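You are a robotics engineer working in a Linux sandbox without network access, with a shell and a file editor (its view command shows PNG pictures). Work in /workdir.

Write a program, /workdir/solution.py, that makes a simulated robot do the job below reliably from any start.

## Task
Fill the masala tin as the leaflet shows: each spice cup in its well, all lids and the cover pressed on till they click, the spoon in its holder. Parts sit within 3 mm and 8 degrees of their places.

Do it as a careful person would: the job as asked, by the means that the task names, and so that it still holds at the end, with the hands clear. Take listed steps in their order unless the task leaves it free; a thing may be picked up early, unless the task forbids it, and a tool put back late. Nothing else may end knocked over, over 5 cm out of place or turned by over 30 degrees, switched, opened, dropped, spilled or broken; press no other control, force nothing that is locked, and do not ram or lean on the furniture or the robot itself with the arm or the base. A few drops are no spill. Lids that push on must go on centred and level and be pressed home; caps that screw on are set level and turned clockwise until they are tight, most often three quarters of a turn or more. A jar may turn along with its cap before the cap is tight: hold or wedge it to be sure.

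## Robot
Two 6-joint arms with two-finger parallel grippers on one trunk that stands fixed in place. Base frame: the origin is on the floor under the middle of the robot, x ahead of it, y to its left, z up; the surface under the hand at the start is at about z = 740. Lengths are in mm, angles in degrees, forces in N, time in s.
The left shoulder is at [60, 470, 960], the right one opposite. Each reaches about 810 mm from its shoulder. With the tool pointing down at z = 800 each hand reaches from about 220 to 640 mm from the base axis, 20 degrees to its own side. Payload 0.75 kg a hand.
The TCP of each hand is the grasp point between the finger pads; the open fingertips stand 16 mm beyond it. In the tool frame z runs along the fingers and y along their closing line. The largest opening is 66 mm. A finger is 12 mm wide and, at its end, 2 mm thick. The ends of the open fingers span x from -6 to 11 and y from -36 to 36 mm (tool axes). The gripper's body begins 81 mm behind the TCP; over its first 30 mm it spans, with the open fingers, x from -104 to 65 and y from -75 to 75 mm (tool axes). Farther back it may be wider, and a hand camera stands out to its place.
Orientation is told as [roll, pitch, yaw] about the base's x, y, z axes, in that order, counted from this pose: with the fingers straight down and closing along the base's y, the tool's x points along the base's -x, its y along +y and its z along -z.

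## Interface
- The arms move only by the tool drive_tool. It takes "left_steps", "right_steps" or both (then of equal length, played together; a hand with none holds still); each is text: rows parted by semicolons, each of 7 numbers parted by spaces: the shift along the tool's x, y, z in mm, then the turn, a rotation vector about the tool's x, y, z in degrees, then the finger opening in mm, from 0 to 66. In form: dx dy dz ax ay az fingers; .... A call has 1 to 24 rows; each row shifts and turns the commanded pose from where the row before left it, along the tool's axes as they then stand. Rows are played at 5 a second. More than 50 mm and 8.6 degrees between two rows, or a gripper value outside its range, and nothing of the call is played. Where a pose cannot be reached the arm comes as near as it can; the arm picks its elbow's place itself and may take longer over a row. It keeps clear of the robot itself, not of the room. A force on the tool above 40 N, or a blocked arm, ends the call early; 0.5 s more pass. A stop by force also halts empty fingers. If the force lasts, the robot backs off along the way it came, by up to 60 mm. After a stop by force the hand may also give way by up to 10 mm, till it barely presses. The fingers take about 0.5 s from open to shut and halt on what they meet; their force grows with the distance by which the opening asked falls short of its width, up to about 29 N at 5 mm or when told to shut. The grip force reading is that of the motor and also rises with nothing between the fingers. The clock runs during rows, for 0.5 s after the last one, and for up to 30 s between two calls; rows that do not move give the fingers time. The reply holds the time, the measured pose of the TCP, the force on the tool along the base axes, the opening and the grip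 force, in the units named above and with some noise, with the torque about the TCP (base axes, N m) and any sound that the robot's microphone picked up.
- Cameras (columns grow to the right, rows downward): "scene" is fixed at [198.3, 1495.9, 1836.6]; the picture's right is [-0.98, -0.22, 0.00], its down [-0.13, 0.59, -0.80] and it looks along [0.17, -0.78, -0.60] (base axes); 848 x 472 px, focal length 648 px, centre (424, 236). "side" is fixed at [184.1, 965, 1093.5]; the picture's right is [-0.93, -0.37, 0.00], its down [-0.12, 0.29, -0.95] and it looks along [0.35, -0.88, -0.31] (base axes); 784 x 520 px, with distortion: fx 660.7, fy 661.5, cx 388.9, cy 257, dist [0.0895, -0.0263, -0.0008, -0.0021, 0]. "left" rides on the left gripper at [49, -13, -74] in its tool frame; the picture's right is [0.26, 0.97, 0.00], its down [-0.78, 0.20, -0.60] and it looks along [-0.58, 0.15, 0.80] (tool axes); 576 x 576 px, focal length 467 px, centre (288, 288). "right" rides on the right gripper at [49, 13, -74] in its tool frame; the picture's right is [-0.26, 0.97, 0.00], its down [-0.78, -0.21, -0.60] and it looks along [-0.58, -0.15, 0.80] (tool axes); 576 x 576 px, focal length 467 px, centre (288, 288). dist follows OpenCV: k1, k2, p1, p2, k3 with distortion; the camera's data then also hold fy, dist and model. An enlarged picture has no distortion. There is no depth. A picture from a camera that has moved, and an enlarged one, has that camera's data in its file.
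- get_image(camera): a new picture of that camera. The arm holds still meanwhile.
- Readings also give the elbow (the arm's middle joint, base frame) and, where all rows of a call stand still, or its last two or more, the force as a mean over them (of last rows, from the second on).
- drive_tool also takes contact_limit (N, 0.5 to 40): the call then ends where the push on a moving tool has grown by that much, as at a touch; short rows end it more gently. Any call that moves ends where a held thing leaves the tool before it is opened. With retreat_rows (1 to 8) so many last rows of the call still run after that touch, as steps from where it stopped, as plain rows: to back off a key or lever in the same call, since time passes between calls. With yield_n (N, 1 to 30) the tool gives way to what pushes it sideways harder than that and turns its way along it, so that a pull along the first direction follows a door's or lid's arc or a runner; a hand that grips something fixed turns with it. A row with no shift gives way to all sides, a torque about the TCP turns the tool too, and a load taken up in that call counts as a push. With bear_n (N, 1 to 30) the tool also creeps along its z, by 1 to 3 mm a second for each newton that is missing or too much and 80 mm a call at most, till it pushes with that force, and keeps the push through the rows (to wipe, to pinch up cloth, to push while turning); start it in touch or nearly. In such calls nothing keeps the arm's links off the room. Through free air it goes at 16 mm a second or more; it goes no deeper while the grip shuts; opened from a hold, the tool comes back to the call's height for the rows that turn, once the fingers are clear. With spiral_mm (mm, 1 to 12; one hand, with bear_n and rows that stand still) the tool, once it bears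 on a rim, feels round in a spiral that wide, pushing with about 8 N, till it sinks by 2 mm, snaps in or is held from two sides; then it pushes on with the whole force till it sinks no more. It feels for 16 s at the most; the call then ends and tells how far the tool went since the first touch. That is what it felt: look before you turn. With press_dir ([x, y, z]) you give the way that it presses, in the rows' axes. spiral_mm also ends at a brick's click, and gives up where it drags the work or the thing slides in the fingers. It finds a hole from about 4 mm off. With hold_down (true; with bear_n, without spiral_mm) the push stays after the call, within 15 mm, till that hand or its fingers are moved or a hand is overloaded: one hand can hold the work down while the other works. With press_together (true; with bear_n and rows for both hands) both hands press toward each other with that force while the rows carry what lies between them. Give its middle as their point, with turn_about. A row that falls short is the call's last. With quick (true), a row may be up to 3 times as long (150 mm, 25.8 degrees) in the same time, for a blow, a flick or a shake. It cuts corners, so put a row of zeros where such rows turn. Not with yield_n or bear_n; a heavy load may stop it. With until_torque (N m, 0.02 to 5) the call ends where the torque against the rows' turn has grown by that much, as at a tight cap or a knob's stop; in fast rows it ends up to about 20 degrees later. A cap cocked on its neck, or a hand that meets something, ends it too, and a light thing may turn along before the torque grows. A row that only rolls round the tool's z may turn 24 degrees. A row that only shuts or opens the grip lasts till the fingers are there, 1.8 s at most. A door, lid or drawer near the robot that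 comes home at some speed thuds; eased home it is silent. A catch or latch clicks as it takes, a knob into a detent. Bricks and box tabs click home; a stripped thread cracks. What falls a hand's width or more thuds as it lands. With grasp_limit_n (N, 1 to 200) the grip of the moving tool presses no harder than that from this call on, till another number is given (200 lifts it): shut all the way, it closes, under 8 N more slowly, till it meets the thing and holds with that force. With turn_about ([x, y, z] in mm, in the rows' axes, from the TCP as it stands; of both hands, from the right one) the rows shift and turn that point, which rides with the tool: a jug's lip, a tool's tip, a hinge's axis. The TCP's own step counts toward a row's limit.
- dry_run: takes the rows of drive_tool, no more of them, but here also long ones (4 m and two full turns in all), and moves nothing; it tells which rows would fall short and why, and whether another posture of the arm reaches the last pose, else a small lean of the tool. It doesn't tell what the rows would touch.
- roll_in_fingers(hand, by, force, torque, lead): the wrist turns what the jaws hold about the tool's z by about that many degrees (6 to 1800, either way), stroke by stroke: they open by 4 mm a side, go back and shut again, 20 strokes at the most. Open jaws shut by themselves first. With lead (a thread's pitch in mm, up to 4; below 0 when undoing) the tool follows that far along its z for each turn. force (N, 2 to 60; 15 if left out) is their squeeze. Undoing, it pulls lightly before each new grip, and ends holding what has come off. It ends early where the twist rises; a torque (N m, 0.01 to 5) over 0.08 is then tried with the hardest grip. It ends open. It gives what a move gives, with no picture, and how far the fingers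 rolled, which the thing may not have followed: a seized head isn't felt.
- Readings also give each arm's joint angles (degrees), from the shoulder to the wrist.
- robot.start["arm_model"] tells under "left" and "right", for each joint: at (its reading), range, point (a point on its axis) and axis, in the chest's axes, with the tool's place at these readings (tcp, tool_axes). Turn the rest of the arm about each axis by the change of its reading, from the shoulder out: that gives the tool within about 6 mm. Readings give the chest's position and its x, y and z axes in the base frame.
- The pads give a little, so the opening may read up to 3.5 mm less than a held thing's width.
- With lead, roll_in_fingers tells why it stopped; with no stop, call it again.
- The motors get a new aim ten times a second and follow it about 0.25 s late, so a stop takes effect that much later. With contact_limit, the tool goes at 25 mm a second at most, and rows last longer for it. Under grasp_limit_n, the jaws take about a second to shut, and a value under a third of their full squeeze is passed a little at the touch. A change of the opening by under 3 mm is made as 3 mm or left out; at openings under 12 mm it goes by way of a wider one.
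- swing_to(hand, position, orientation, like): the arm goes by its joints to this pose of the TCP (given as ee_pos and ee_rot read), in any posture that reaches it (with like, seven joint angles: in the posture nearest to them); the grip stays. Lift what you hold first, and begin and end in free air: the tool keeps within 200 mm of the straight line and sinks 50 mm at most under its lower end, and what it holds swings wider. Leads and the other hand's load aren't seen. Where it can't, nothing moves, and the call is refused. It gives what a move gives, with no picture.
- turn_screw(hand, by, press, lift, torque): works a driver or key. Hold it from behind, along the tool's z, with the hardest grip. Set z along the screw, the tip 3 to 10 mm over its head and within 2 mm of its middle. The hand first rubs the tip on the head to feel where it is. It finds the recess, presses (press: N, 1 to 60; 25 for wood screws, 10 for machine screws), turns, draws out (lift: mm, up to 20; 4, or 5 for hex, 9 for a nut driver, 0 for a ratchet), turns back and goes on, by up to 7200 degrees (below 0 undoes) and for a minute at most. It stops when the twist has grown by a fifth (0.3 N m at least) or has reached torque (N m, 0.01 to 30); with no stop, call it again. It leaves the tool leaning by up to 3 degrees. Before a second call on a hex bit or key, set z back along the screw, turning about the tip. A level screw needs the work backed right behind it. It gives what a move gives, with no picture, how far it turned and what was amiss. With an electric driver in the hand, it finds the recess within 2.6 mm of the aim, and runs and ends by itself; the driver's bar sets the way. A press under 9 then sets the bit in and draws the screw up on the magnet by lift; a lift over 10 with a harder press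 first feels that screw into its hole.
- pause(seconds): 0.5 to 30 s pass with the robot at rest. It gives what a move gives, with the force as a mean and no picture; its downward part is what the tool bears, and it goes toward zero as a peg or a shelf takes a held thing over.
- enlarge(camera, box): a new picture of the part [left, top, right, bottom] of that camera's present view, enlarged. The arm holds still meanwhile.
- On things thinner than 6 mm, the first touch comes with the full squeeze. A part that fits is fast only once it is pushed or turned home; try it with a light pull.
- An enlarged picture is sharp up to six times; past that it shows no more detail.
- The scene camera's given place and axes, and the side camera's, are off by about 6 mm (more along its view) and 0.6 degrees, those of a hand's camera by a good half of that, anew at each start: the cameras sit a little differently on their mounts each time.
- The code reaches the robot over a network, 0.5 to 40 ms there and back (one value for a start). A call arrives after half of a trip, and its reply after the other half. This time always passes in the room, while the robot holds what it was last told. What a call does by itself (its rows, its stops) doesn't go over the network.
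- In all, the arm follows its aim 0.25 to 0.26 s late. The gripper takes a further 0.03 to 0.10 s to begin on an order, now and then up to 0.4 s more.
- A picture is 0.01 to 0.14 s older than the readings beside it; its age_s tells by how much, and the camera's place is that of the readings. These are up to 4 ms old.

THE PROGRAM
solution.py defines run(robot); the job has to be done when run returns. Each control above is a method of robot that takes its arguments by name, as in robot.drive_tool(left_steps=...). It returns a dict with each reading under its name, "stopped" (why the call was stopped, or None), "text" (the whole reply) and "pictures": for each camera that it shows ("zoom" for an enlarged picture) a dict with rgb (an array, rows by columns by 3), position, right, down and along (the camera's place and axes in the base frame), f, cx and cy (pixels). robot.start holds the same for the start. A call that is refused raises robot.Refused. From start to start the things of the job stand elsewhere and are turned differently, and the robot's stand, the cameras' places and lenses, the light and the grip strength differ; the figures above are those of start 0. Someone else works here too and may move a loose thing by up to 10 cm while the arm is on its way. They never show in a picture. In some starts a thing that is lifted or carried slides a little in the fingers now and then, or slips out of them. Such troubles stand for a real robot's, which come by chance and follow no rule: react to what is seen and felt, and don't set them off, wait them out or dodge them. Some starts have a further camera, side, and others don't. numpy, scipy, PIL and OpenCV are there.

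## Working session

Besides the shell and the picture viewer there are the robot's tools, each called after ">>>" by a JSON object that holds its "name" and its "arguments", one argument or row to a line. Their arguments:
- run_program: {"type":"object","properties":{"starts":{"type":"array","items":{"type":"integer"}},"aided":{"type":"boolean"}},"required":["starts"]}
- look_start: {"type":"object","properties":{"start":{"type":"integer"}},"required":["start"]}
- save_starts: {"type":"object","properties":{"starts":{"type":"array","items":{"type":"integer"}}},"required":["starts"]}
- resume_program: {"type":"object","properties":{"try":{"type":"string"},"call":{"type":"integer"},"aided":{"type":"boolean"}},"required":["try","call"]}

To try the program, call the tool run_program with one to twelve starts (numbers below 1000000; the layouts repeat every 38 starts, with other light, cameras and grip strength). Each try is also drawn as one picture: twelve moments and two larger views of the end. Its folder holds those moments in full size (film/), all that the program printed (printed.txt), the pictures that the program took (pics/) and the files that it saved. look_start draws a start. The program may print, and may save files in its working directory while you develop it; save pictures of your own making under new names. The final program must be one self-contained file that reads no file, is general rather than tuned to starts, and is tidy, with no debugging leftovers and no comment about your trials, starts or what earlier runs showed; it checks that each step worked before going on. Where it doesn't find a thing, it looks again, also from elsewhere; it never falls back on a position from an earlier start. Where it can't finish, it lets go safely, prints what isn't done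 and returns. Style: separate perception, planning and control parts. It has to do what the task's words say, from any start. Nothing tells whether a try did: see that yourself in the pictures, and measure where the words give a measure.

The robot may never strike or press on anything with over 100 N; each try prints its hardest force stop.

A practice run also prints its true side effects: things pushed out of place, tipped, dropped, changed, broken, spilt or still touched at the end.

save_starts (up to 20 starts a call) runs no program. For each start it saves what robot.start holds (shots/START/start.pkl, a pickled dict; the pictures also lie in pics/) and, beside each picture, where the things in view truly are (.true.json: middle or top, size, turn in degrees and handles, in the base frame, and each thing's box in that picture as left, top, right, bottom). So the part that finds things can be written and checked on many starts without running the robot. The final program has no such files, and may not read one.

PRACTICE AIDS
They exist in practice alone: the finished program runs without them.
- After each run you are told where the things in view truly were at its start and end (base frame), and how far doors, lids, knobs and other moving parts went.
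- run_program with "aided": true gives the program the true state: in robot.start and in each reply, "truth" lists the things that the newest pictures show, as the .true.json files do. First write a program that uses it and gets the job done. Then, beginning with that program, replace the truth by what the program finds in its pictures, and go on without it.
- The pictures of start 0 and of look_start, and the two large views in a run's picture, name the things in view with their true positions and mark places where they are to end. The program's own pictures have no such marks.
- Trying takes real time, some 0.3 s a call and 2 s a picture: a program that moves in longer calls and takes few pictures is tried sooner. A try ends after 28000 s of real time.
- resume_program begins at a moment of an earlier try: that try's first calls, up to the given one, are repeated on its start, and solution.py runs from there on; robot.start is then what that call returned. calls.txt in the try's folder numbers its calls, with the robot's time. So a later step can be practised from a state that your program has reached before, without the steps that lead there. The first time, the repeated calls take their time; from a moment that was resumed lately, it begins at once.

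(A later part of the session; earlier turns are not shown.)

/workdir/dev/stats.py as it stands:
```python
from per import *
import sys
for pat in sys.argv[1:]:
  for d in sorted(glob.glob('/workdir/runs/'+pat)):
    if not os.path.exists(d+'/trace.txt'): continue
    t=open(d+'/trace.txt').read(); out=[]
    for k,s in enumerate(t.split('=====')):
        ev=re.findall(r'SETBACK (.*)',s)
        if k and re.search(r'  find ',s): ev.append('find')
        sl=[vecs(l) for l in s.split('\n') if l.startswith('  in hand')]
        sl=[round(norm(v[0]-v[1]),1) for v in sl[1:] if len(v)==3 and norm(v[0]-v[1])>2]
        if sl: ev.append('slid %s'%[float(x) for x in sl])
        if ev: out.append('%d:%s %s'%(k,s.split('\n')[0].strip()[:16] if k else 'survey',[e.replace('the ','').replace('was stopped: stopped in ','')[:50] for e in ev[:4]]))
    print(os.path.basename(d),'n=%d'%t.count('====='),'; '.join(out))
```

>>> {"name": "run_program", "arguments": {
  "starts": [137,138,139,140,141,142,143,144,145,146,147,148],
  "aided": true
}}

```text
start 137: the program ran to its end; ended at 680 s after 525 calls; force stops 0; side effects: none; picture: runs/029_start137/film.png
truly, at the start (base frame, mm): round spice tin middle [467.0, -7.0, 772.0], turned -169.0 degrees; cardamom cup middle [539.0, 506.0, 758.0], turned 50.0 degrees; turmeric cup middle [304.0, 219.0, 766.0], turned -104.0 degrees; chilli cup middle [483.0, 392.0, 766.0], turned -91.0 degrees; rock salt cup middle [322.0, 431.0, 766.0], turned -99.0 degrees; mustard seed cup middle [395.0, 170.0, 764.0], turned -82.0 degrees; rose petal cup middle [313.0, 311.0, 766.0], turned -91.0 degrees; cumin cup middle [399.0, 394.0, 766.0], turned -91.0 degrees; brass spice spoon middle [563.0, 220.0,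 787.0], turned -91.0 degrees; clear cup lid middle [481.0, 307.0, 759.0], turned 89.0 degrees; clear cup lid middle [479.0, 222.0, 759.0], turned 89.0 degrees; clear cup lid middle [567.0, 390.0, 759.0], turned 89.0 degrees; clear cup lid middle [678.0, 336.0, 751.0], turned 75.0 degrees; clear cup lid middle [345.0, -191.0, 759.0], turned 88.0 degrees; clear cup lid middle [315.0, -262.0, 759.0], turned -5.0 degrees; clear cup lid middle [317.0, -402.0, 759.0], turned 97.0 degrees
truly, at the end (base frame, mm): round spice tin middle [338.0, 22.0, 772.0], turned -168.0 degrees; cardamom cup middle [351.0, 24.0, 762.0], turned -71.0 degrees; turmeric cup middle [304.0, -16.0, 762.0], turned -122.0 degrees; chilli cup middle [363.0, -35.0, 762.0], turned 67.0 degrees; rock salt cup middle [409.0, 5.0, 762.0], turned 65.0 degrees; mustard seed cup middle [397.0, 65.0, 762.0], turned -117.0 degrees; rose petal cup middle [338.0, 85.0, 762.0], turned -126.0 degrees; cumin cup middle [292.0, 44.0, 762.0], turned -43.0 degrees; brass spice spoon middle [237.0, 1.0, 787.0], turned -170.0 degrees; clear cup lid middle [397.0, 65.0, 785.0], turned 29.0 degrees; clear cup lid middle [338.0, 85.0, 785.0], turned 16.0 degrees; clear cup lid middle [351.0, 24.0, 785.0], turned -7.0 degrees; clear cup lid middle [409.0, 5.0, 785.0], turned 43.0 degrees; clear cup lid middle [304.0, -16.0, 785.0], turned 79.0 degrees; clear cup lid middle [363.0, -35.0, 785.0], turned 68.0 degrees; clear cup lid middle [292.0, 44.0, 785.0], turned 63.0 degrees
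setback: the cumin cup is no longer under the hand
The tin is filled and closed.

start 138: the program ran to its end; ended at 768 s after 582 calls; force stops 0; side effects: none; picture: runs/029_start138/film.png
truly, at the start (base frame, mm): round spice tin middle [501.0, -150.0, 772.0], turned -175.0 degrees; cardamom cup middle [458.0, 166.0, 766.0], turned -89.0 degrees; turmeric cup middle [319.0, 42.0, 766.0], turned -58.0 degrees; chilli cup middle [497.0, 250.0, 766.0], turned -90.0 degrees; rock salt cup middle [319.0, 308.0, 763.0], turned -163.0 degrees; mustard seed cup middle [413.0, 80.0, 766.0], turned -90.0 degrees; rose petal cup middle [315.0, 188.0, 766.0], turned -3.0 degrees; cumin cup middle [413.0, 250.0, 766.0], turned -90.0 degrees; brass spice spoon middle [581.0, 80.0, 787.0], turned -90.0 degrees; clear cup lid middle [528.0, 354.0, 751.0], turned -38.0 degrees; clear cup lid middle [487.0, 31.0, 758.0], turned -171.0 degrees; clear cup lid middle [583.0, 218.0, 759.0], turned -88.0 degrees; clear cup lid middle [638.0, 136.0, 755.0], turned -18.0 degrees; clear cup lid middle [315.0, -307.0, 759.0], turned 108.0 degrees; clear cup lid middle [324.0, -403.0, 759.0], turned -179.0 degrees; clear cup lid middle [306.0, -549.0, 759.0], turned -72.0 degrees
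truly, at the end (base frame, mm): round spice tin middle [336.0, -76.0, 772.0], turned -178.0 degrees; cardamom cup middle [349.0, -75.0, 762.0], turned -84.0 degrees; turmeric cup middle [297.0, -109.0, 762.0], turned -169.0 degrees; chilli cup middle [352.0, -138.0, 762.0], turned 126.0 degrees; rock salt cup middle [404.0, -105.0, 762.0], turned 56.0 degrees; mustard seed cup middle [401.0, -43.0, 762.0], turned -166.0 degrees; rose petal cup middle [346.0, -14.0, 762.0], turned -102.0 degrees; cumin cup middle [294.0, -47.0, 762.0], turned -122.0 degrees; brass spice spoon middle [233.0, -81.0, 787.0], turned -178.0 degrees; clear cup lid middle [346.0, -14.0, 785.0], turned -127.0 degrees; clear cup lid middle [349.0, -75.0, 785.0], turned -114.0 degrees; clear cup lid middle [401.0, -43.0, 785.0], turned -157.0 degrees; clear cup lid middle [404.0, -105.0, 785.0], turned -68.0 degrees; clear cup lid middle [297.0, -109.0, 785.0], turned 95.0 degrees; clear cup lid middle [352.0, -138.0, 785.0], turned -102.0 degrees; clear cup lid middle [294.0, -47.0, 785.0], turned -83.0 degrees
setback: the cardamom cup is no longer under the hand
setback: the spoon is not home
The tin is filled and closed.

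start 139: the program ran to its end; ended at 997 s after 372 calls; force stops 0; side effects: none; picture: runs/029_start139/film.png
truly, at the start (base frame, mm): round spice tin middle [590.0, -47.0, 772.0], turned 89.0 degrees; cardamom cup middle [526.0, 262.0, 766.0], turned -96.0 degrees; turmeric cup middle [408.0, 142.0, 766.0], turned 123.0 degrees; chilli cup middle [597.0, 350.0, 766.0], turned -90.0 degrees; rock salt cup middle [478.0, 357.0, 766.0], turned -169.0 degrees; mustard seed cup middle [514.0, 119.0, 763.0], turned -82.0 degrees; rose petal cup middle [398.0, 382.0, 766.0], turned -100.0 degrees; cumin cup middle [495.0, 450.0, 758.0], turned 43.0 degrees; brass spice spoon middle [681.0, 180.0, 787.0], turned -90.0 degrees; clear cup lid middle [597.0, 265.0, 759.0], turned 90.0 degrees; clear cup lid middle [597.0, 180.0, 759.0], turned 90.0 degrees; clear cup lid middle [726.0, 365.0, 758.0], turned 74.0 degrees; clear cup lid middle [693.0, 282.0, 759.0], turned -107.0 degrees; clear cup lid middle [436.0, -242.0, 759.0], turned -29.0 degrees; clear cup lid middle [413.0, -398.0, 759.0], turned 157.0 degrees; clear cup lid middle [431.0, -482.0, 755.0], turned -49.0 degrees
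truly, at the end (base frame, mm): round spice tin middle [590.0, -47.0, 772.0], turned 89.0 degrees; cardamom cup middle [503.0, 566.0, 758.0], turned -45.0 degrees; turmeric cup middle [408.0, 142.0, 766.0], turned 123.0 degrees; chilli cup middle [597.0, 350.0, 766.0], turned -90.0 degrees; rock salt cup middle [478.0, 357.0, 766.0], turned -169.0 degrees; mustard seed cup middle [514.0, 119.0, 763.0], turned -82.0 degrees; rose petal cup middle [398.0, 382.0, 766.0], turned -100.0 degrees; cumin cup middle [495.0, 450.0, 758.0], turned 43.0 degrees; brass spice spoon middle [681.0, 180.0, 787.0], turned -90.0 degrees; clear cup lid middle [597.0, 265.0, 759.0], turned 90.0 degrees; clear cup lid middle [597.0, 180.0, 759.0], turned 90.0 degrees; clear cup lid middle [726.0, 365.0, 758.0], turned 74.0 degrees; clear cup lid middle [693.0, 282.0, 759.0], turned -107.0 degrees; clear cup lid middle [436.0, -242.0, 759.0], turned -29.0 degrees; clear cup lid middle [413.0, -398.0, 759.0], turned 157.0 degrees; clear cup lid middle [431.0, -482.0, 755.0], turned -49.0 degrees
setback: the cardamom cup needs another grip
setback: the cardamom cup needs another grip
setback: the cardamom cup needs another grip
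setback: the cardamom cup needs another grip
setback: the cardamom cup needs another grip
setback: the cardamom cup needs another grip
setback: the cardamom cup needs another grip
setback: the cardamom cup needs another grip
setback: the cardamom cup needs another grip
Giving up: the cardamom cup needs another grip
Not done: cardamom cup, rock salt cup, chilli cup, turmeric cup, cumin cup, rose petal cup, mustard cup, lid, lid, lid, lid, lid, lid, lid, cover, spoon

start 140: the program ran to its end; ended at 1136 s after 645 calls; force stops 0; side effects: none; picture: runs/029_start140/film.png
truly, at the start (base frame, mm): round spice tin middle [480.0, -8.0, 772.0], turned 11.0 degrees; cardamom cup middle [383.0, 256.0, 766.0], turned 179.0 degrees; turmeric cup middle [282.0, 182.0, 764.0], turned 20.0 degrees; chilli cup middle [497.0, 350.0, 766.0], turned -90.0 degrees; rock salt cup middle [493.0, 259.0, 766.0], turned -172.0 degrees; mustard seed cup middle [413.0, 180.0, 766.0], turned -90.0 degrees; rose petal cup middle [423.0, 445.0, 758.0], turned 137.0 degrees; cumin cup middle [413.0, 350.0, 766.0], turned -90.0 degrees; brass spice spoon middle [581.0, 180.0, 787.0], turned -90.0 degrees; clear cup lid middle [330.0, 457.0, 751.0], turned 31.0 degrees; clear cup lid middle [497.0, 180.0, 759.0], turned 90.0 degrees; clear cup lid middle [596.0, 374.0, 759.0], turned -127.0 degrees; clear cup lid middle [608.0, 250.0, 759.0], turned -110.0 degrees; clear cup lid middle [437.0, -199.0, 759.0], turned -17.0 degrees; clear cup lid middle [332.0, -307.0, 759.0], turned -39.0 degrees; clear cup lid middle [335.0, -434.0, 759.0], turned 167.0 degrees
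truly, at the end (base frame, mm): round spice tin middle [359.0, 28.0, 772.0], turned 11.0 degrees; cardamom cup middle [347.0, 24.0, 762.0], turned 161.0 degrees; turmeric cup middle [393.0, 65.0, 762.0], turned -134.0 degrees; chilli cup middle [334.0, 85.0, 762.0], turned 168.0 degrees; rock salt cup middle [288.0, 45.0, 762.0], turned 50.0 degrees; mustard seed cup middle [300.0, -16.0, 762.0], turned -158.0 degrees; rose petal cup middle [357.0, -35.0, 762.0], turned 150.0 degrees; cumin cup middle [405.0, 6.0, 762.0], turned 157.0 degrees; brass spice spoon middle [460.0, 48.0, 787.0], turned 12.0 degrees; clear cup lid middle [393.0, 65.0, 785.0], turned -88.0 degrees; clear cup lid middle [347.0, 24.0, 785.0], turned 45.0 degrees; clear cup lid middle [300.0, -16.0, 785.0], turned -34.0 degrees; clear cup lid middle [334.0, 85.0, 785.0], turned -131.0 degrees; clear cup lid middle [357.0, -35.0, 785.0], turned -8.0 degrees; clear cup lid middle [288.0, 45.0, 785.0], turned -78.0 degrees; clear cup lid middle [405.0, 6.0, 785.0], turned -31.0 degrees
setback: the cumin cup is not where it was
setback: the cumin cup is not where it was
The tin is filled and closed.

start 141: the program ran to its end; ended at 676 s after 517 calls; force stops 0; side effects: none; picture: runs/029_start141/film.png
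truly, at the start (base frame, mm): round spice tin middle [469.0, 38.0, 772.0], turned -93.0 degrees; cardamom cup middle [410.0, 310.0, 766.0], turned -91.0 degrees; turmeric cup middle [303.0, 262.0, 766.0], turned -97.0 degrees; chilli cup middle [479.0, 477.0, 758.0], turned -37.0 degrees; rock salt cup middle [396.0, 504.0, 758.0], turned -6.0 degrees; mustard seed cup middle [408.0, 225.0, 766.0], turned -91.0 degrees; rose petal cup middle [334.0, 366.0, 766.0], turned -19.0 degrees; cumin cup middle [596.0, 486.0, 758.0], turned 55.0 degrees; brass spice spoon middle [576.0, 223.0, 787.0], turned -91.0 degrees; clear cup lid middle [494.0, 309.0, 759.0], turned 89.0 degrees; clear cup lid middle [488.0, 234.0, 759.0], turned 167.0 degrees; clear cup lid middle [580.0, 351.0, 759.0], turned -179.0 degrees; clear cup lid middle [712.0, 289.0, 751.0], turned -102.0 degrees; clear cup lid middle [296.0, -178.0, 759.0], turned 163.0 degrees; clear cup lid middle [299.0, -296.0, 759.0], turned 6.0 degrees; clear cup lid middle [300.0, -437.0, 752.0], turned -81.0 degrees
truly, at the end (base frame, mm): round spice tin middle [348.0, 32.0, 772.0], turned -91.0 degrees; cardamom cup middle [348.0, 45.0, 762.0], turned -87.0 degrees; turmeric cup middle [378.0, -9.0, 762.0], turned -8.0 degrees; chilli cup middle [409.0, 44.0, 762.0], turned -150.0 degrees; rock salt cup middle [380.0, 98.0, 762.0], turned 150.0 degrees; mustard seed cup middle [319.0, 99.0, 762.0], turned 108.0 degrees; rose petal cup middle [287.0, 47.0, 762.0], turned 0.0 degrees; cumin cup middle [317.0, -8.0, 762.0], turned -40.0 degrees; brass spice spoon middle [346.0, -71.0, 787.0], turned -91.0 degrees; clear cup lid middle [348.0, 45.0, 785.0], turned 90.0 degrees; clear cup lid middle [319.0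, 99.0, 785.0], turned 105.0 degrees; clear cup lid middle [380.0, 98.0, 785.0], turned 108.0 degrees; clear cup lid middle [409.0, 44.0, 785.0], turned -109.0 degrees; clear cup lid middle [317.0, -8.0, 785.0], turned 36.0 degrees; clear cup lid middle [287.0, 47.0, 785.0], turned -19.0 degrees; clear cup lid middle [378.0, -9.0, 785.0], turned 40.0 degrees
The tin is filled and closed.

start 142: the program ran to its end; ended at 809 s after 582 calls; force stops 0; side effects: none; picture: runs/029_start142/film.png
truly, at the start (base frame, mm): round spice tin middle [581.0, 62.0, 772.0], turned -95.0 degrees; cardamom cup middle [564.0, 372.0, 766.0], turned 71.0 degrees; turmeric cup middle [383.0, 258.0, 765.0], turned -97.0 degrees; chilli cup middle [597.0, 450.0, 766.0], turned -90.0 degrees; rock salt cup middle [409.0, 548.0, 758.0], turned 148.0 degrees; mustard seed cup middle [489.0, 227.0, 764.0], turned -8.0 degrees; rose petal cup middle [397.0, 417.0, 766.0], turned 145.0 degrees; cumin cup middle [708.0, 543.0, 758.0], turned -110.0 degrees; brass spice spoon middle [681.0, 280.0, 787.0], turned -90.0 degrees; clear cup lid middle [508.0, 538.0, 751.0], turned -57.0 degrees; clear cup lid middle [596.0, 251.0, 759.0], turned -64.0 degrees; clear cup lid middle [735.0, 450.0, 756.0], turned -61.0 degrees; clear cup lid middle [696.0, 348.0, 759.0], turned 89.0 degrees; clear cup lid middle [378.0, -90.0, 758.0], turned 101.0 degrees; clear cup lid middle [428.0, -274.0, 759.0], turned -69.0 degrees; clear cup lid middle [429.0, -386.0, 751.0], turned -174.0 degrees
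truly, at the end (base frame, mm): round spice tin middle [445.0, 52.0, 772.0], turned -94.0 degrees; cardamom cup middle [446.0, 65.0, 762.0], turned -3.0 degrees; turmeric cup middle [474.0, 11.0, 762.0], turned 38.0 degrees; chilli cup middle [507.0, 62.0, 762.0], turned 166.0 degrees; rock salt cup middle [480.0, 116.0, 762.0], turned -18.0 degrees; mustard seed cup middle [418.0, 121.0, 762.0], turned 4.0 degrees; rose petal cup middle [385.0, 69.0, 762.0], turned 114.0 degrees; cumin cup middle [412.0, 15.0, 762.0], turned 127.0 degrees; brass spice spoon middle [439.0, -50.0, 787.0], turned -93.0 degrees; clear cup lid middle [418.0, 121.0, 785.0], turned 176.0 degrees; clear cup lid middle [480.0, 116.0, 785.0], turned -63.0 degrees; clear cup lid middle [446.0, 65.0, 785.0], turned -48.0 degrees; clear cup lid middle [507.0, 62.0, 785.0], turned 60.0 degrees; clear cup lid middle [385.0, 69.0, 785.0], turned 131.0 degrees; clear cup lid middle [412.0, 15.0, 785.0], turned -148.0 degrees; clear cup lid middle [474.0, 11.0, 785.0], turned -63.0 degrees
setback: the lid is no longer under the hand
setback: the right arm was stopped: stopped in row 8 (right hand): the held thing left the tool; the commanded pose is now the measured one
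The tin is filled and closed.

start 143: the program ran to its end; ended at 660 s after 496 calls; force stops 0; side effects: none; picture: runs/029_start143/film.png
truly, at the start (base frame, mm): round spice tin middle [478.0, -36.0, 772.0], turned -4.0 degrees; cardamom cup middle [507.0, 340.0, 766.0], turned 1.0 degrees; turmeric cup middle [278.0, 153.0, 764.0], turned -145.0 degrees; chilli cup middle [318.0, 444.0, 758.0], turned 147.0 degrees; rock salt cup middle [307.0, 287.0, 766.0], turned 143.0 degrees; mustard seed cup middle [375.0, 164.0, 766.0], turned -143.0 degrees; rose petal cup middle [493.0, 451.0, 758.0], turned -20.0 degrees; cumin cup middle [395.0, 262.0, 766.0], turned -57.0 degrees; brass spice spoon middle [581.0, 180.0, 787.0], turned -90.0 degrees; clear cup lid middle [499.0, 231.0, 759.0], turned 18.0 degrees; clear cup lid middle [493.0, 120.0, 756.0], turned -97.0 degrees; clear cup lid middle [713.0, 373.0, 751.0], turned -94.0 degrees; clear cup lid middle [668.0, 265.0, 751.0], turned -58.0 degrees; clear cup lid middle [309.0, -216.0, 759.0], turned -58.0 degrees; clear cup lid middle [316.0, -338.0, 759.0], turned 92.0 degrees; clear cup lid middle [315.0, -476.0, 757.0], turned 150.0 degrees
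truly, at the end (base frame, mm): round spice tin middle [362.0, 16.0, 772.0], turned -5.0 degrees; cardamom cup middle [349.0, 17.0, 762.0], turned -81.0 degrees; turmeric cup middle [405.0, 44.0, 762.0], turned -113.0 degrees; chilli cup middle [354.0, 79.0, 762.0], turned 48.0 degrees; rock salt cup middle [298.0, 54.0, 762.0], turned 82.0 degrees; mustard seed cup middle [293.0, -7.0, 762.0], turned 131.0 degrees; rose petal cup middle [344.0, -44.0, 762.0], turned 42.0 degrees; cumin cup middle [399.0, -17.0, 762.0], turned 63.0 degrees; brass spice spoon middle [465.0, 7.0, 787.0], turned -5.0 degrees; clear cup lid middle [298.0, 54.0, 785.0], turned -47.0 degrees; clear cup lid middle [293.0, -7.0, 785.0], turned -4.0 degrees; clear cup lid middle [349.0, 17.0, 785.0], turned -169.0 degrees; clear cup lid middle [354.0, 79.0, 785.0], turned 91.0 degrees; clear cup lid middle [344.0, -44.0, 785.0], turned -127.0 degrees; clear cup lid middle [399.0, -17.0, 785.0], turned 61.0 degrees; clear cup lid middle [405.0, 44.0, 785.0], turned 56.0 degrees
The tin is filled and closed.

start 144: the program ran to its end; ended at 684 s after 519 calls; force stops 0; side effects: none; picture: runs/029_start144/film.png
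truly, at the start (base frame, mm): round spice tin middle [530.0, -3.0, 772.0], turned -97.0 degrees; cardamom cup middle [413.0, 315.0, 766.0], turned -90.0 degrees; turmeric cup middle [329.0, 230.0, 766.0], turned -90.0 degrees; chilli cup middle [494.0, 458.0, 763.0], turned 90.0 degrees; rock salt cup middle [309.0, 473.0, 758.0], turned 44.0 degrees; mustard seed cup middle [413.0, 230.0, 766.0], turned -90.0 degrees; rose petal cup middle [329.0, 315.0, 766.0], turned -90.0 degrees; cumin cup middle [406.0, 500.0, 758.0], turned 22.0 degrees; brass spice spoon middle [581.0, 230.0, 787.0], turned -90.0 degrees; clear cup lid middle [497.0, 315.0, 759.0], turned 90.0 degrees; clear cup lid middle [519.0, 179.0, 758.0], turned 58.0 degrees; clear cup lid middle [617.0, 426.0, 759.0], turned 4.0 degrees; clear cup lid middle [661.0, 332.0, 751.0], turned 0.0 degrees; clear cup lid middle [317.0, -203.0, 759.0], turned -28.0 degrees; clear cup lid middle [321.0, -282.0, 759.0], turned -95.0 degrees; clear cup lid middle [307.0, -369.0, 759.0], turned 164.0 degrees
truly, at the end (base frame, mm): round spice tin middle [348.0, 11.0, 772.0], turned -94.0 degrees; cardamom cup middle [350.0, 24.0, 762.0], turned -88.0 degrees; turmeric cup middle [377.0, -31.0, 762.0], turned 126.0 degrees; chilli cup middle [411.0, 21.0, 762.0], turned -24.0 degrees; rock salt cup middle [384.0, 76.0, 762.0], turned -96.0 degrees; mustard seed cup middle [323.0, 80.0, 762.0], turned 144.0 degrees; rose petal cup middle [288.0, 27.0, 762.0], turned -122.0 degrees; cumin cup middle [316.0, -28.0, 762.0], turned -77.0 degrees; brass spice spoon middle [342.0, -92.0, 787.0], turned -94.0 degrees; clear cup lid middle [323.0, 80.0, 785.0], turned 79.0 degrees; clear cup lid middle [288.0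, 27.0, 785.0], turned 124.0 degrees; clear cup lid middle [384.0, 76.0, 785.0], turned -73.0 degrees; clear cup lid middle [350.0, 24.0, 785.0], turned -76.0 degrees; clear cup lid middle [316.0, -28.0, 785.0], turned -45.0 degrees; clear cup lid middle [377.0, -31.0, 785.0], turned -147.0 degrees; clear cup lid middle [411.0, 21.0, 785.0], turned -68.0 degrees
The tin is filled and closed.

start 145: the program ran to its end; ended at 664 s after 505 calls; force stops 0; side effects: none; picture: runs/029_start145/film.png
truly, at the start (base frame, mm): round spice tin middle [526.0, 19.0, 772.0], turned -82.0 degrees; cardamom cup middle [396.0, 346.0, 766.0], turned 23.0 degrees; turmeric cup middle [313.0, 198.0, 766.0], turned 94.0 degrees; chilli cup middle [561.0, 458.0, 763.0], turned 21.0 degrees; rock salt cup middle [304.0, 483.0, 758.0], turned -43.0 degrees; mustard seed cup middle [413.0, 230.0, 766.0], turned -90.0 degrees; rose petal cup middle [305.0, 324.0, 766.0], turned -13.0 degrees; cumin cup middle [429.0, 473.0, 758.0], turned 44.0 degrees; brass spice spoon middle [581.0, 230.0, 787.0], turned -90.0 degrees; clear cup lid middle [499.0, 352.0, 759.0], turned -172.0 degrees; clear cup lid middle [497.0, 230.0, 759.0], turned 90.0 degrees; clear cup lid middle [734.0, 301.0, 751.0], turned -3.0 degrees; clear cup lid middle [595.0, 342.0, 759.0], turned -32.0 degrees; clear cup lid middle [325.0, -184.0, 759.0], turned 86.0 degrees; clear cup lid middle [357.0, -265.0, 759.0], turned 66.0 degrees; clear cup lid middle [343.0, -406.0, 758.0], turned 4.0 degrees
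truly, at the end (base frame, mm): round spice tin middle [347.0, 10.0, 772.0], turned -82.0 degrees; cardamom cup middle [346.0, 24.0, 762.0], turned -4.0 degrees; turmeric cup middle [382.0, -26.0, 762.0], turned -148.0 degrees; chilli cup middle [406.0, 32.0, 762.0], turned -77.0 degrees; rock salt cup middle [370.0, 81.0, 762.0], turned 173.0 degrees; mustard seed cup middle [309.0, 72.0, 762.0], turned 118.0 degrees; rose petal cup middle [285.0, 16.0, 762.0], turned -14.0 degrees; cumin cup middle [322.0, -33.0, 762.0], turned 179.0 degrees; brass spice spoon middle [362.0, -92.0, 787.0], turned -83.0 degrees; clear cup lid middle [309.0, 72.0, 785.0], turned 121.0 degrees; clear cup lid middle [346.0, 24.0, 785.0], turned 46.0 degrees; clear cup lid middle [406.0, 32.0, 785.0], turned 12.0 degrees; clear cup lid middle [370.0, 81.0, 785.0], turned -46.0 degrees; clear cup lid middle [322.0, -33.0, 785.0], turned 108.0 degrees; clear cup lid middle [285.0, 16.0, 785.0], turned 45.0 degrees; clear cup lid middle [382.0, -26.0, 785.0], turned -172.0 degrees
The tin is filled and closed.

start 146: the program ran to its end; ended at 769 s after 546 calls; force stops 0; side effects: none; picture: runs/029_start146/film.png
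truly, at the start (base frame, mm): round spice tin middle [471.0, -91.0, 772.0], turned -97.0 degrees; cardamom cup middle [413.0, 215.0, 766.0], turned -90.0 degrees; turmeric cup middle [308.0, 97.0, 766.0], turned -70.0 degrees; chilli cup middle [592.0, 391.0, 758.0], turned -165.0 degrees; rock salt cup middle [331.0, 228.0, 766.0], turned 108.0 degrees; mustard seed cup middle [413.0, 130.0, 766.0], turned -90.0 degrees; rose petal cup middle [332.0, 396.0, 758.0], turned -34.0 degrees; cumin cup middle [413.0, 300.0, 766.0], turned -90.0 degrees; brass spice spoon middle [581.0, 130.0, 787.0], turned -90.0 degrees; clear cup lid middle [497.0, 215.0, 759.0], turned 90.0 degrees; clear cup lid middle [497.0, 130.0, 759.0], turned 90.0 degrees; clear cup lid middle [551.0, 301.0, 759.0], turned 5.0 degrees; clear cup lid middle [683.0, 277.0, 751.0], turned -178.0 degrees; clear cup lid middle [363.0, -263.0, 759.0], turned -172.0 degrees; clear cup lid middle [342.0, -388.0, 759.0], turned 84.0 degrees; clear cup lid middle [332.0, -473.0, 759.0], turned 84.0 degrees
truly, at the end (base frame, mm): round spice tin middle [343.0, -36.0, 772.0], turned -97.0 degrees; cardamom cup middle [345.0, -24.0, 762.0], turned -40.0 degrees; turmeric cup middle [369.0, -79.0, 762.0], turned 107.0 degrees; chilli cup middle [406.0, -30.0, 762.0], turned 97.0 degrees; rock salt cup middle [381.0, 27.0, 762.0], turned -32.0 degrees; mustard seed cup middle [321.0, 34.0, 762.0], turned -178.0 degrees; rose petal cup middle [283.0, -16.0, 762.0], turned -26.0 degrees; cumin cup middle [308.0, -71.0, 762.0], turned -106.0 degrees; brass spice spoon middle [331.0, -139.0, 787.0], turned -96.0 degrees; clear cup lid middle [321.0, 34.0, 785.0], turned 92.0 degrees; clear cup lid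 middle [345.0, -24.0, 785.0], turned 88.0 degrees; clear cup lid middle [381.0, 27.0, 785.0], turned -68.0 degrees; clear cup lid middle [406.0, -30.0, 785.0], turned 167.0 degrees; clear cup lid middle [308.0, -71.0, 785.0], turned -156.0 degrees; clear cup lid middle [369.0, -79.0, 785.0], turned 173.0 degrees; clear cup lid middle [283.0, -16.0, 785.0], turned 73.0 degrees
setback: the left arm was stopped: stopped in row 5 (left hand): the held thing left the tool; the commanded pose is now the measured one
The tin is filled and closed.

start 147: the program ran to its end; ended at 679 s after 503 calls; force stops 0; side effects: none; picture: runs/029_start147/film.png
truly, at the start (base frame, mm): round spice tin middle [505.0, 10.0, 772.0], turned -85.0 degrees; cardamom cup middle [339.0, 350.0, 766.0], turned 90.0 degrees; turmeric cup middle [312.0, 199.0, 766.0], turned -3.0 degrees; chilli cup middle [587.0, 502.0, 758.0], turned -42.0 degrees; rock salt cup middle [491.0, 306.0, 766.0], turned 67.0 degrees; mustard seed cup middle [413.0, 230.0, 766.0], turned -90.0 degrees; rose petal cup middle [430.0, 500.0, 758.0], turned 124.0 degrees; cumin cup middle [413.0, 400.0, 766.0], turned -90.0 degrees; brass spice spoon middle [581.0, 230.0, 787.0], turned -90.0 degrees; clear cup lid middle [312.0, 488.0, 751.0], turned -82.0 degrees; clear cup lid middle [511.0, 180.0, 758.0], turned -5.0 degrees; clear cup lid middle [549.0, 390.0, 759.0], turned -107.0 degrees; clear cup lid middle [581.0, 315.0, 759.0], turned 90.0 degrees; clear cup lid middle [309.0, -155.0, 757.0], turned 40.0 degrees; clear cup lid middle [306.0, -252.0, 759.0], turned -66.0 degrees; clear cup lid middle [341.0, -408.0, 759.0], turned 11.0 degrees
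truly, at the end (base frame, mm): round spice tin middle [347.0, -5.0, 772.0], turned -84.0 degrees; cardamom cup middle [345.0, 7.0, 762.0], turned 116.0 degrees; turmeric cup middle [382.0, -41.0, 762.0], turned 84.0 degrees; chilli cup middle [406.0, 15.0, 762.0], turned -140.0 degrees; rock salt cup middle [371.0, 64.0, 762.0], turned -164.0 degrees; mustard seed cup middle [309.0, 58.0, 762.0], turned 160.0 degrees; rose petal cup middle [284.0, 1.0, 762.0], turned 54.0 degrees; cumin cup middle [321.0, -49.0, 762.0], turned -22.0 degrees; brass spice spoon middle [359.0, -108.0, 787.0], turned -84.0 degrees; clear cup lid middle [371.0, 64.0, 785.0], turned 153.0 degrees; clear cup lid middle [345.0, 7.0, 785.0], turned -35.0 degrees; clear cup lid middle [309.0, 58.0, 785.0], turned -147.0 degrees; clear cup lid middle [284.0, 1.0, 785.0], turned 152.0 degrees; clear cup lid middle [406.0, 15.0, 785.0], turned 12.0 degrees; clear cup lid middle [382.0, -41.0, 785.0], turned 51.0 degrees; clear cup lid middle [321.0, -49.0, 785.0], turned 67.0 degrees
The tin is filled and closed.

start 148: the program ran to its end; ended at 656 s after 498 calls; force stops 0; side effects: none; picture: runs/029_start148/film.png
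truly, at the start (base frame, mm): round spice tin middle [515.0, 6.0, 772.0], turned -170.0 degrees; cardamom cup middle [313.0, 502.0, 758.0], turned 91.0 degrees; turmeric cup middle [291.0, 226.0, 766.0], turned -13.0 degrees; chilli cup middle [513.0, 451.0, 765.0], turned -156.0 degrees; rock salt cup middle [329.0, 400.0, 766.0], turned -90.0 degrees; mustard seed cup middle [425.0, 225.0, 766.0], turned -172.0 degrees; rose petal cup middle [329.0, 315.0, 766.0], turned -90.0 degrees; cumin cup middle [411.0, 325.0, 766.0], turned 60.0 degrees; brass spice spoon middle [581.0, 230.0, 787.0], turned -90.0 degrees; clear cup lid middle [497.0, 315.0, 759.0], turned 90.0 degrees; clear cup lid middle [497.0, 230.0, 759.0], turned 90.0 degrees; clear cup lid middle [676.0, 406.0, 751.0], turned 2.0 degrees; clear cup lid middle [581.0, 315.0, 759.0], turned 90.0 degrees; clear cup lid middle [315.0, -150.0, 759.0], turned 53.0 degrees; clear cup lid middle [344.0, -314.0, 759.0], turned -162.0 degrees; clear cup lid middle [310.0, -440.0, 751.0], turned 119.0 degrees
truly, at the end (base frame, mm): round spice tin middle [331.0, 22.0, 772.0], turned -168.0 degrees; cardamom cup middle [344.0, 25.0, 762.0], turned 99.0 degrees; turmeric cup middle [299.0, -16.0, 762.0], turned 17.0 degrees; chilli cup middle [358.0, -35.0, 762.0], turned 21.0 degrees; rock salt cup middle [402.0, 7.0, 762.0], turned 122.0 degrees; mustard seed cup middle [390.0, 67.0, 762.0], turned -139.0 degrees; rose petal cup middle [331.0, 85.0, 762.0], turned -166.0 degrees; cumin cup middle [286.0, 44.0, 762.0], turned -10.0 degrees; brass spice spoon middle [231.0, 0.0, 787.0], turned -169.0 degrees; clear cup lid middle [331.0, 85.0, 785.0], turned 14.0 degrees; clear cup lid middle [390.0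, 67.0, 785.0], turned 31.0 degrees; clear cup lid middle [402.0, 7.0, 785.0], turned -35.0 degrees; clear cup lid middle [344.0, 25.0, 785.0], turned 88.0 degrees; clear cup lid middle [299.0, -16.0, 785.0], turned 43.0 degrees; clear cup lid middle [358.0, -35.0, 785.0], turned -105.0 degrees; clear cup lid middle [286.0, 44.0, 785.0], turned 88.0 degrees
setback: the lid is no longer under the hand
The tin is filled and closed.
```

```bash
cd /workdir && python dev/stats.py '029_*' 2>/dev/null || (cd dev && python stats.py '029_*'); grep -v "^    " runs/029_start139/trace.txt | grep -v "^  view" | cut -c1-200 | head -60; sed -n 1,200p dev/per.py | grep -n "^def " 
```

```text
029_start137 n=16 5:cumin cup 6 ['cumin cup is no longer under hand', 'find']
029_start138 n=16 1:cardamom cup 0 ['cardamom cup is no longer under hand', 'find']; 16:spoon 0 ['spoon is not home', 'slid [2.1]']
029_start139 n=1 1:cardamom cup 0 ['cardamom cup needs another grip', 'cardamom cup needs another grip', 'cardamom cup needs another grip', 'cardamom cup needs another grip']
029_start140 n=16 3:chilli cup 2 ['slid [7.4]']; 5:cumin cup 6 ['cumin cup is not where it was', 'cumin cup is not where it was', 'find']
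029_start141 n=16 8:lid 0 ['slid [2.0]']
029_start142 n=16 3:chilli cup 2 ['slid [6.2]']; 12:lid 6 ['lid is no longer under hand', 'find']; 15:cover 0 ['right arm row 8 (right hand): held thing left tool', 'find']
029_start143 n=16 
029_start144 n=16 
029_start145 n=16 
029_start146 n=16 1:cardamom cup 0 ['left arm row 5 (left hand): held thing left tool; ', 'find']; 3:chilli cup 2 ['slid [2.2]']
029_start147 n=16 1:cardamom cup 0 ['find']; 2:rock salt cup 3 ['find']; 3:chilli cup 2 ['find']; 4:turmeric cup 1 ['find']; 5:cumin cup 6 ['find']; 6:rose petal cup 5 ['find']; 7:mustard cup 4 ['find']; 8:lid 0 ['find']; 9:lid 3 ['find']; 10:lid 2 ['find']; 11:lid 1 ['find']; 12:lid 6 ['find']; 13:lid 5 ['find']; 14:lid 4 ['find']; 16:spoon 0 ['find']
029_start148 n=16 10:lid 2 ['lid is no longer under hand', 'find']
fingers left 0.56 [ 3.4  -0.34 -5.45]
fingers right 0.61 [ 5.01 -2.82 -1.5 ]
  find tin 3 [594. -95. 723.]
calibration [ 0.   0.   0.   0.   0.   0.   0.   0.   0.   0.   0.   0.  -3.1  0.2  5.6 -0.2  0.   0.2  0.   0.   0.6  0.1  0.   0.   0.  -0.5 -0.5  2.3 -1.5 -0.5 -5.1  2.7  1.4  0.1  0.   0. ] [0.4 0
calibration [ 1.3 -0.6  1.3  0.  -0.   0.  -0.  -0.  -0.1 -0.7  1.2  0.3 -3.1  0.2  5.6 -0.2  0.   0.2 -1.3  0.6  0.5  0.1 -0.   0.1  0.2 -0.5 -0.5  2.  -1.4 -2.4 -5.1  2.7  1.4  0.1  0.   0. ] [0.4 0
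calibration [ 1.4 -1.2  1.5  0.  -0.1  0.  -0.1  0.2 -0.2 -0.7  1.2  0.1 -3.1  0.2  5.6 -0.2  0.   0.2 -1.4  1.2  0.6  0.  -0.   0.1  0.3 -0.5 -0.5  2.  -1.5 -2.2 -5.1  2.7  1.4  0.1  0.   0. ] [0.4 0
calibration [ 1.4 -0.2  1.3  0.  -0.1  0.  -0.1  0.1 -0.1 -0.7  1.2 -0.1 -3.1  0.2  5.6 -0.2  0.   0.2 -1.4  0.2  0.6  0.1 -0.   0.1  0.3 -0.6 -0.5  2.1 -1.3 -2.2 -5.1  2.7  1.4  0.1  0.   0. ] [0.4 0
calibration [ 1.3  0.2  1.2  0.  -0.1  0.1 -0.1  0.1 -0.1 -0.7  1.2  0.1 -3.1  0.2  5.6 -0.2  0.   0.2 -1.3 -0.2  2.1  0.   0.3  0.1  0.1 -0.4 -0.9  1.7 -1.3 -2.9 -5.1  2.7  1.4  0.1  0.   0. ] [0.4 0
  tin 0.74 0.79 [594.23 -57.4  745.64] 28.6 0.8
calibration [ 2.3  2.2  1.1  0.  -0.1  0.1 -0.2  0.  -0.  -0.8  1.2 -0.3 -3.1  0.2  5.6 -0.2  0.   0.2 -2.3 -2.2  4.1 -0.1  0.2  0.2  0.3  0.3 -0.7  1.9 -2.7 -2.4 -5.4  2.7  1.2  0.4 -0.  -0. ] [0.4 1
  tin 0.69 0.82 [593.34 -51.55 740.27] 29.5 0.4
calibration [ 2.2  2.1  1.2  0.  -0.1  0.1 -0.2  0.  -0.1 -0.8  1.2 -0.2 -3.1  0.2  5.6 -0.2  0.   0.2 -2.2 -2.1  3.9 -0.1  0.2  0.1  0.3  0.2 -0.5  1.8 -2.9 -2.5 -5.3  2.5  1.1  0.4 -0.  -0. ] [0.4 1
  tin 0.69 0.8 [597.17 -48.28 744.44] 29.6 0.1
calibration [ 2.3  1.8  1.2  0.  -0.1  0.1 -0.2  0.1 -0.1 -0.8  1.2 -0.2 -3.1  0.2  5.6 -0.2  0.   0.2 -2.3 -1.8  3.8  0.3  0.4  0.1  0.3  0.3 -0.6  1.4 -2.7 -2.5 -5.6  2.3  1.3  0.2  0.   0. ] [0.4 1
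  find cardamom cup 4 [526. 270. 784.]
  find rock salt cup 4 [477. 366. 783.]
  find chilli cup 3 [596. 359. 784.]
  find turmeric cup 5 [409. 149. 785.]
  find cumin cup 4 [491. 456. 781.]
  find rose petal cup 3 [397. 389. 783.]
  find mustard cup 5 [518. 121. 782.]
  find lid 25 [ 444. -238.  757.]
  find lid 19 [597. 273. 756.]
  find lid 15 [599. 189. 755.]
  find lid 11 [ 441. -479.  754.]
  find lid 10 [ 423. -395.  756.]
  find lid 8 [694. 291. 754.]
  find lid 5 [726. 376. 752.]
  find cover 8 [ 595. -345.  760.]
  find spoon 2 [680. 190. 811.]
tin place [596.36 -50.17 740.  ] [450. -16. 740.] 285.7304598953513 140.55145349243227 623.0931980208182 601.3746712981331
  tin 0.7 0.82 [592.57 -53.66 738.88] 29.3 0.7
calibration [ 2.6  2.5  1.1  0.  -0.1  0.1 -0.3  0.  -0.1 -0.8  1.2 -0.2 -3.1  0.2  5.6 -0.2  0.   0.2 -2.6 -2.5  5.9 -0.1  0.4  0.2  0.3  0.7 -1.3  1.6 -2.8 -2.4 -5.5  2.3  1.1  0.4  0.  -0. ] [0.4 2
  tin 0.71 0.82 [595.44 -50.9  740.27] 29.3 0.1
calibration [ 2.7  2.6  1.1  0.  -0.1  0.1 -0.3  0.  -0.  -0.8  1.2 -0.3 -3.1  0.2  5.6 -0.2  0.   0.2 -2.7 -2.6  5.9 -0.1  0.3  0.2  0.3  0.7 -1.3  1.7 -2.8 -2.4 -5.5  2.4  1.1  0.4  0.  -0. ] [0.4 2
  tin 0.69 0.81 [595.26 -50.85 739.91] 29.5 0.3
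calibration [ 2.6  2.6  1.1  0.  -0.1  0.1 -0.3  0.  -0.  -0.8  1.2 -0.2 -3.1  0.2  5.6 -0.2  0.   0.2 -2.6 -2.6  5.4 -0.1  0.3  0.2  0.3  0.7 -1.2  1.7 -2.9 -2.4 -5.3  2.3  1.2  0.4  0.  -0. ] [0.4 2
  tin 0.71 0.85 [594.57 -50.89 739.94] 29.5 0.3
calibration [ 2.7  2.6  1.1  0.  -0.1  0.1 -0.3  0.  -0.1 -0.8  1.2 -0.2 -3.1  0.2  5.6 -0.2  0.   0.2 -2.7 -2.6  5.9 -0.2  0.3  0.2  0.3  0.7 -1.3  1.7 -2.9 -2.5 -5.3  2.3  1.1  0.5  0.1 -0. ] [0.4 2
  tin 0.7 0.79 [595.71 -50.17 740.01] 29.6 0.1
calibration [ 2.7  2.6  1.1  0.  -0.1  0.1 -0.3  0.  -0.1 -0.8  1.2 -0.2 -3.1  0.2  5.6 -0.2  0.   0.2 -2.7 -2.6  6.  -0.2  0.3  0.2  0.3  0.7 -1.3  1.7 -2.9 -2.4 -5.3  2.3  1.2  0.5  0.1 -0. ] [0.4 2
  tin 0.67 0.81 [595.56 -50.81 743.04] 29.6 0.2
calibration [ 2.6  3.1  0.8  0.1 -0.2  0.2 -0.3  0.4 -0.3 -0.7  0.9 -0.3 -3.2  0.2  5.5 -0.2  0.1  0.3 -2.6 -3.1  6.  -0.2  0.3  0.1  0.3  0.7 -1.3  1.7 -2.9 -2.4 -5.3  2.3  1.2  0.5  0.1 -0. ] [0.7 2
  tin 0.71 0.85 [596.17 -51.18 740.46] 29.5 0.1
calibration [ 2.7  2.9  1.1  0.1 -0.2  0.2 -0.3  0.4 -0.1 -0.7  0.8 -0.3 -3.3  0.2  5.5 -0.2  0.1  0.3 -2.6 -2.9  6.  -0.2  0.3  0.1  0.3  0.7 -1.3  1.7 -2.9 -2.4 -5.3  2.3  1.2  0.5  0.1 -0. ] [0.7 2
  tin 0.68 0.94 [596.07 -51.43 740.05] 29.3 0.2
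  holder 89.32600571241522
calibration [ 2.6  2.3  0.9  0.1 -0.2  0.2 -0.4  0.3 -0.1 -0.7  0.8 -0.5 -3.2  0.1  5.6 -0.2  0.1  0.3 -2.6 -2.3  6.  -0.2  0.3  0.1  0.2  0.7 -1.3  1.7 -2.9 -2.4 -5.3  2.3  1.2  0.5  0.1 -0. ] [0.6 2
  tin 0.68 0.88 [596.72 -51.29 739.59] 89.2 0.0
calibration [ 2.7  2.3  1.   0.2 -0.2  0.2 -0.4  0.3 -0.  -0.6  0.8 -0.4 -3.2  0.1  5.6 -0.2  0.1  0.3 -2.7 -2.3  6.  -0.2  0.3  0.1  0.2  0.7 -1.3  1.7 -2.9 -2.4 -5.3  2.3  1.2  0.5  0.1 -0. ] [0.5 2
  tin 0.69 0.86 [596.89 -51.16 740.12] 89.3 0.1
calibration [ 2.7  2.3  1.1  0.2 -0.2  0.2 -0.4  0.3 -0.1 -0.6  0.8 -0.4 -3.2  0.   5.6 -0.2  0.1  0.3 -2.7 -2.3  6.  -0.2  0.3  0.1  0.2  0.7 -1.3  1.7 -2.9 -2.4 -5.3  2.3  1.2  0.5  0.1 -0. ] [0.5 2
===== cardamom cup 0
tin place [596.86 -51.22 740.  ] [450. -12. 740.] 286.90819972028356 139.61984746722317 620.1219819139886 604.9978470872318
  locate cardamom cup (np.float64(0.84), array([528.94, 270.7 , 784.26]), np.float64(0.0))
pick cardamom cup left 9.01 [ 23.75  42.57  77.75   0.88  58.8  143.49] lean 0 (-5, 6) False at [528.94 270.7  784.26] 0
  before grip 0.85 1.0 [-0.71  0.32 -0.19] 0.2
  in hand 0.69 0.79 0.84 [2.5 0.  5. ] [ 3.44 -0.05  3.98] [-0.1   0.47  0.  ]
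place cardamom cup [inf] [-180]
lay [501.88 576.07 778.21] 0
6:def draw(view,shape=None,pose=None,im=None,k=1,col=(0,255,0),mask=False,gain=1):
14:def crop(im,view,p,half,k=1,size=300):
17:def label(im,t):
19:def find(T,n): return [t for t in T if n in t['name']]
20:def tinpose(T):
22:def refine(items,x0,sig,reaches=(8,4,2,1.5)):
34:def world(o,pose): return np.c_[at(pose,o[:,:3]),o[:,3:6]@pose[:3,:3].T,o[:,6:]]
35:def eye_in(v,pose): return at(inverse(pose)@v.pose)
36:def note(*a): print(*a)
37:def runviews(run,final=True):
52:def alltruth(V,idx=range(10)):
60:def section(run,start,end='====='):
62:def viewnos(text,tag=''): return [int(n) for n in re.findall(r'view (\d+) . '+tag,text)]
63:def vecs(line): return [np.array(x.replace(',',' ').split(),float) for x in re.findall(r'\[([-\d., e]+)\]',line)]
65:def surveyed(run):
71:def roommap(sc):
77:def allruns(pats=('012_*','01[89]_*','02*','03*')):
83:def drops(pat='021_*'):
```

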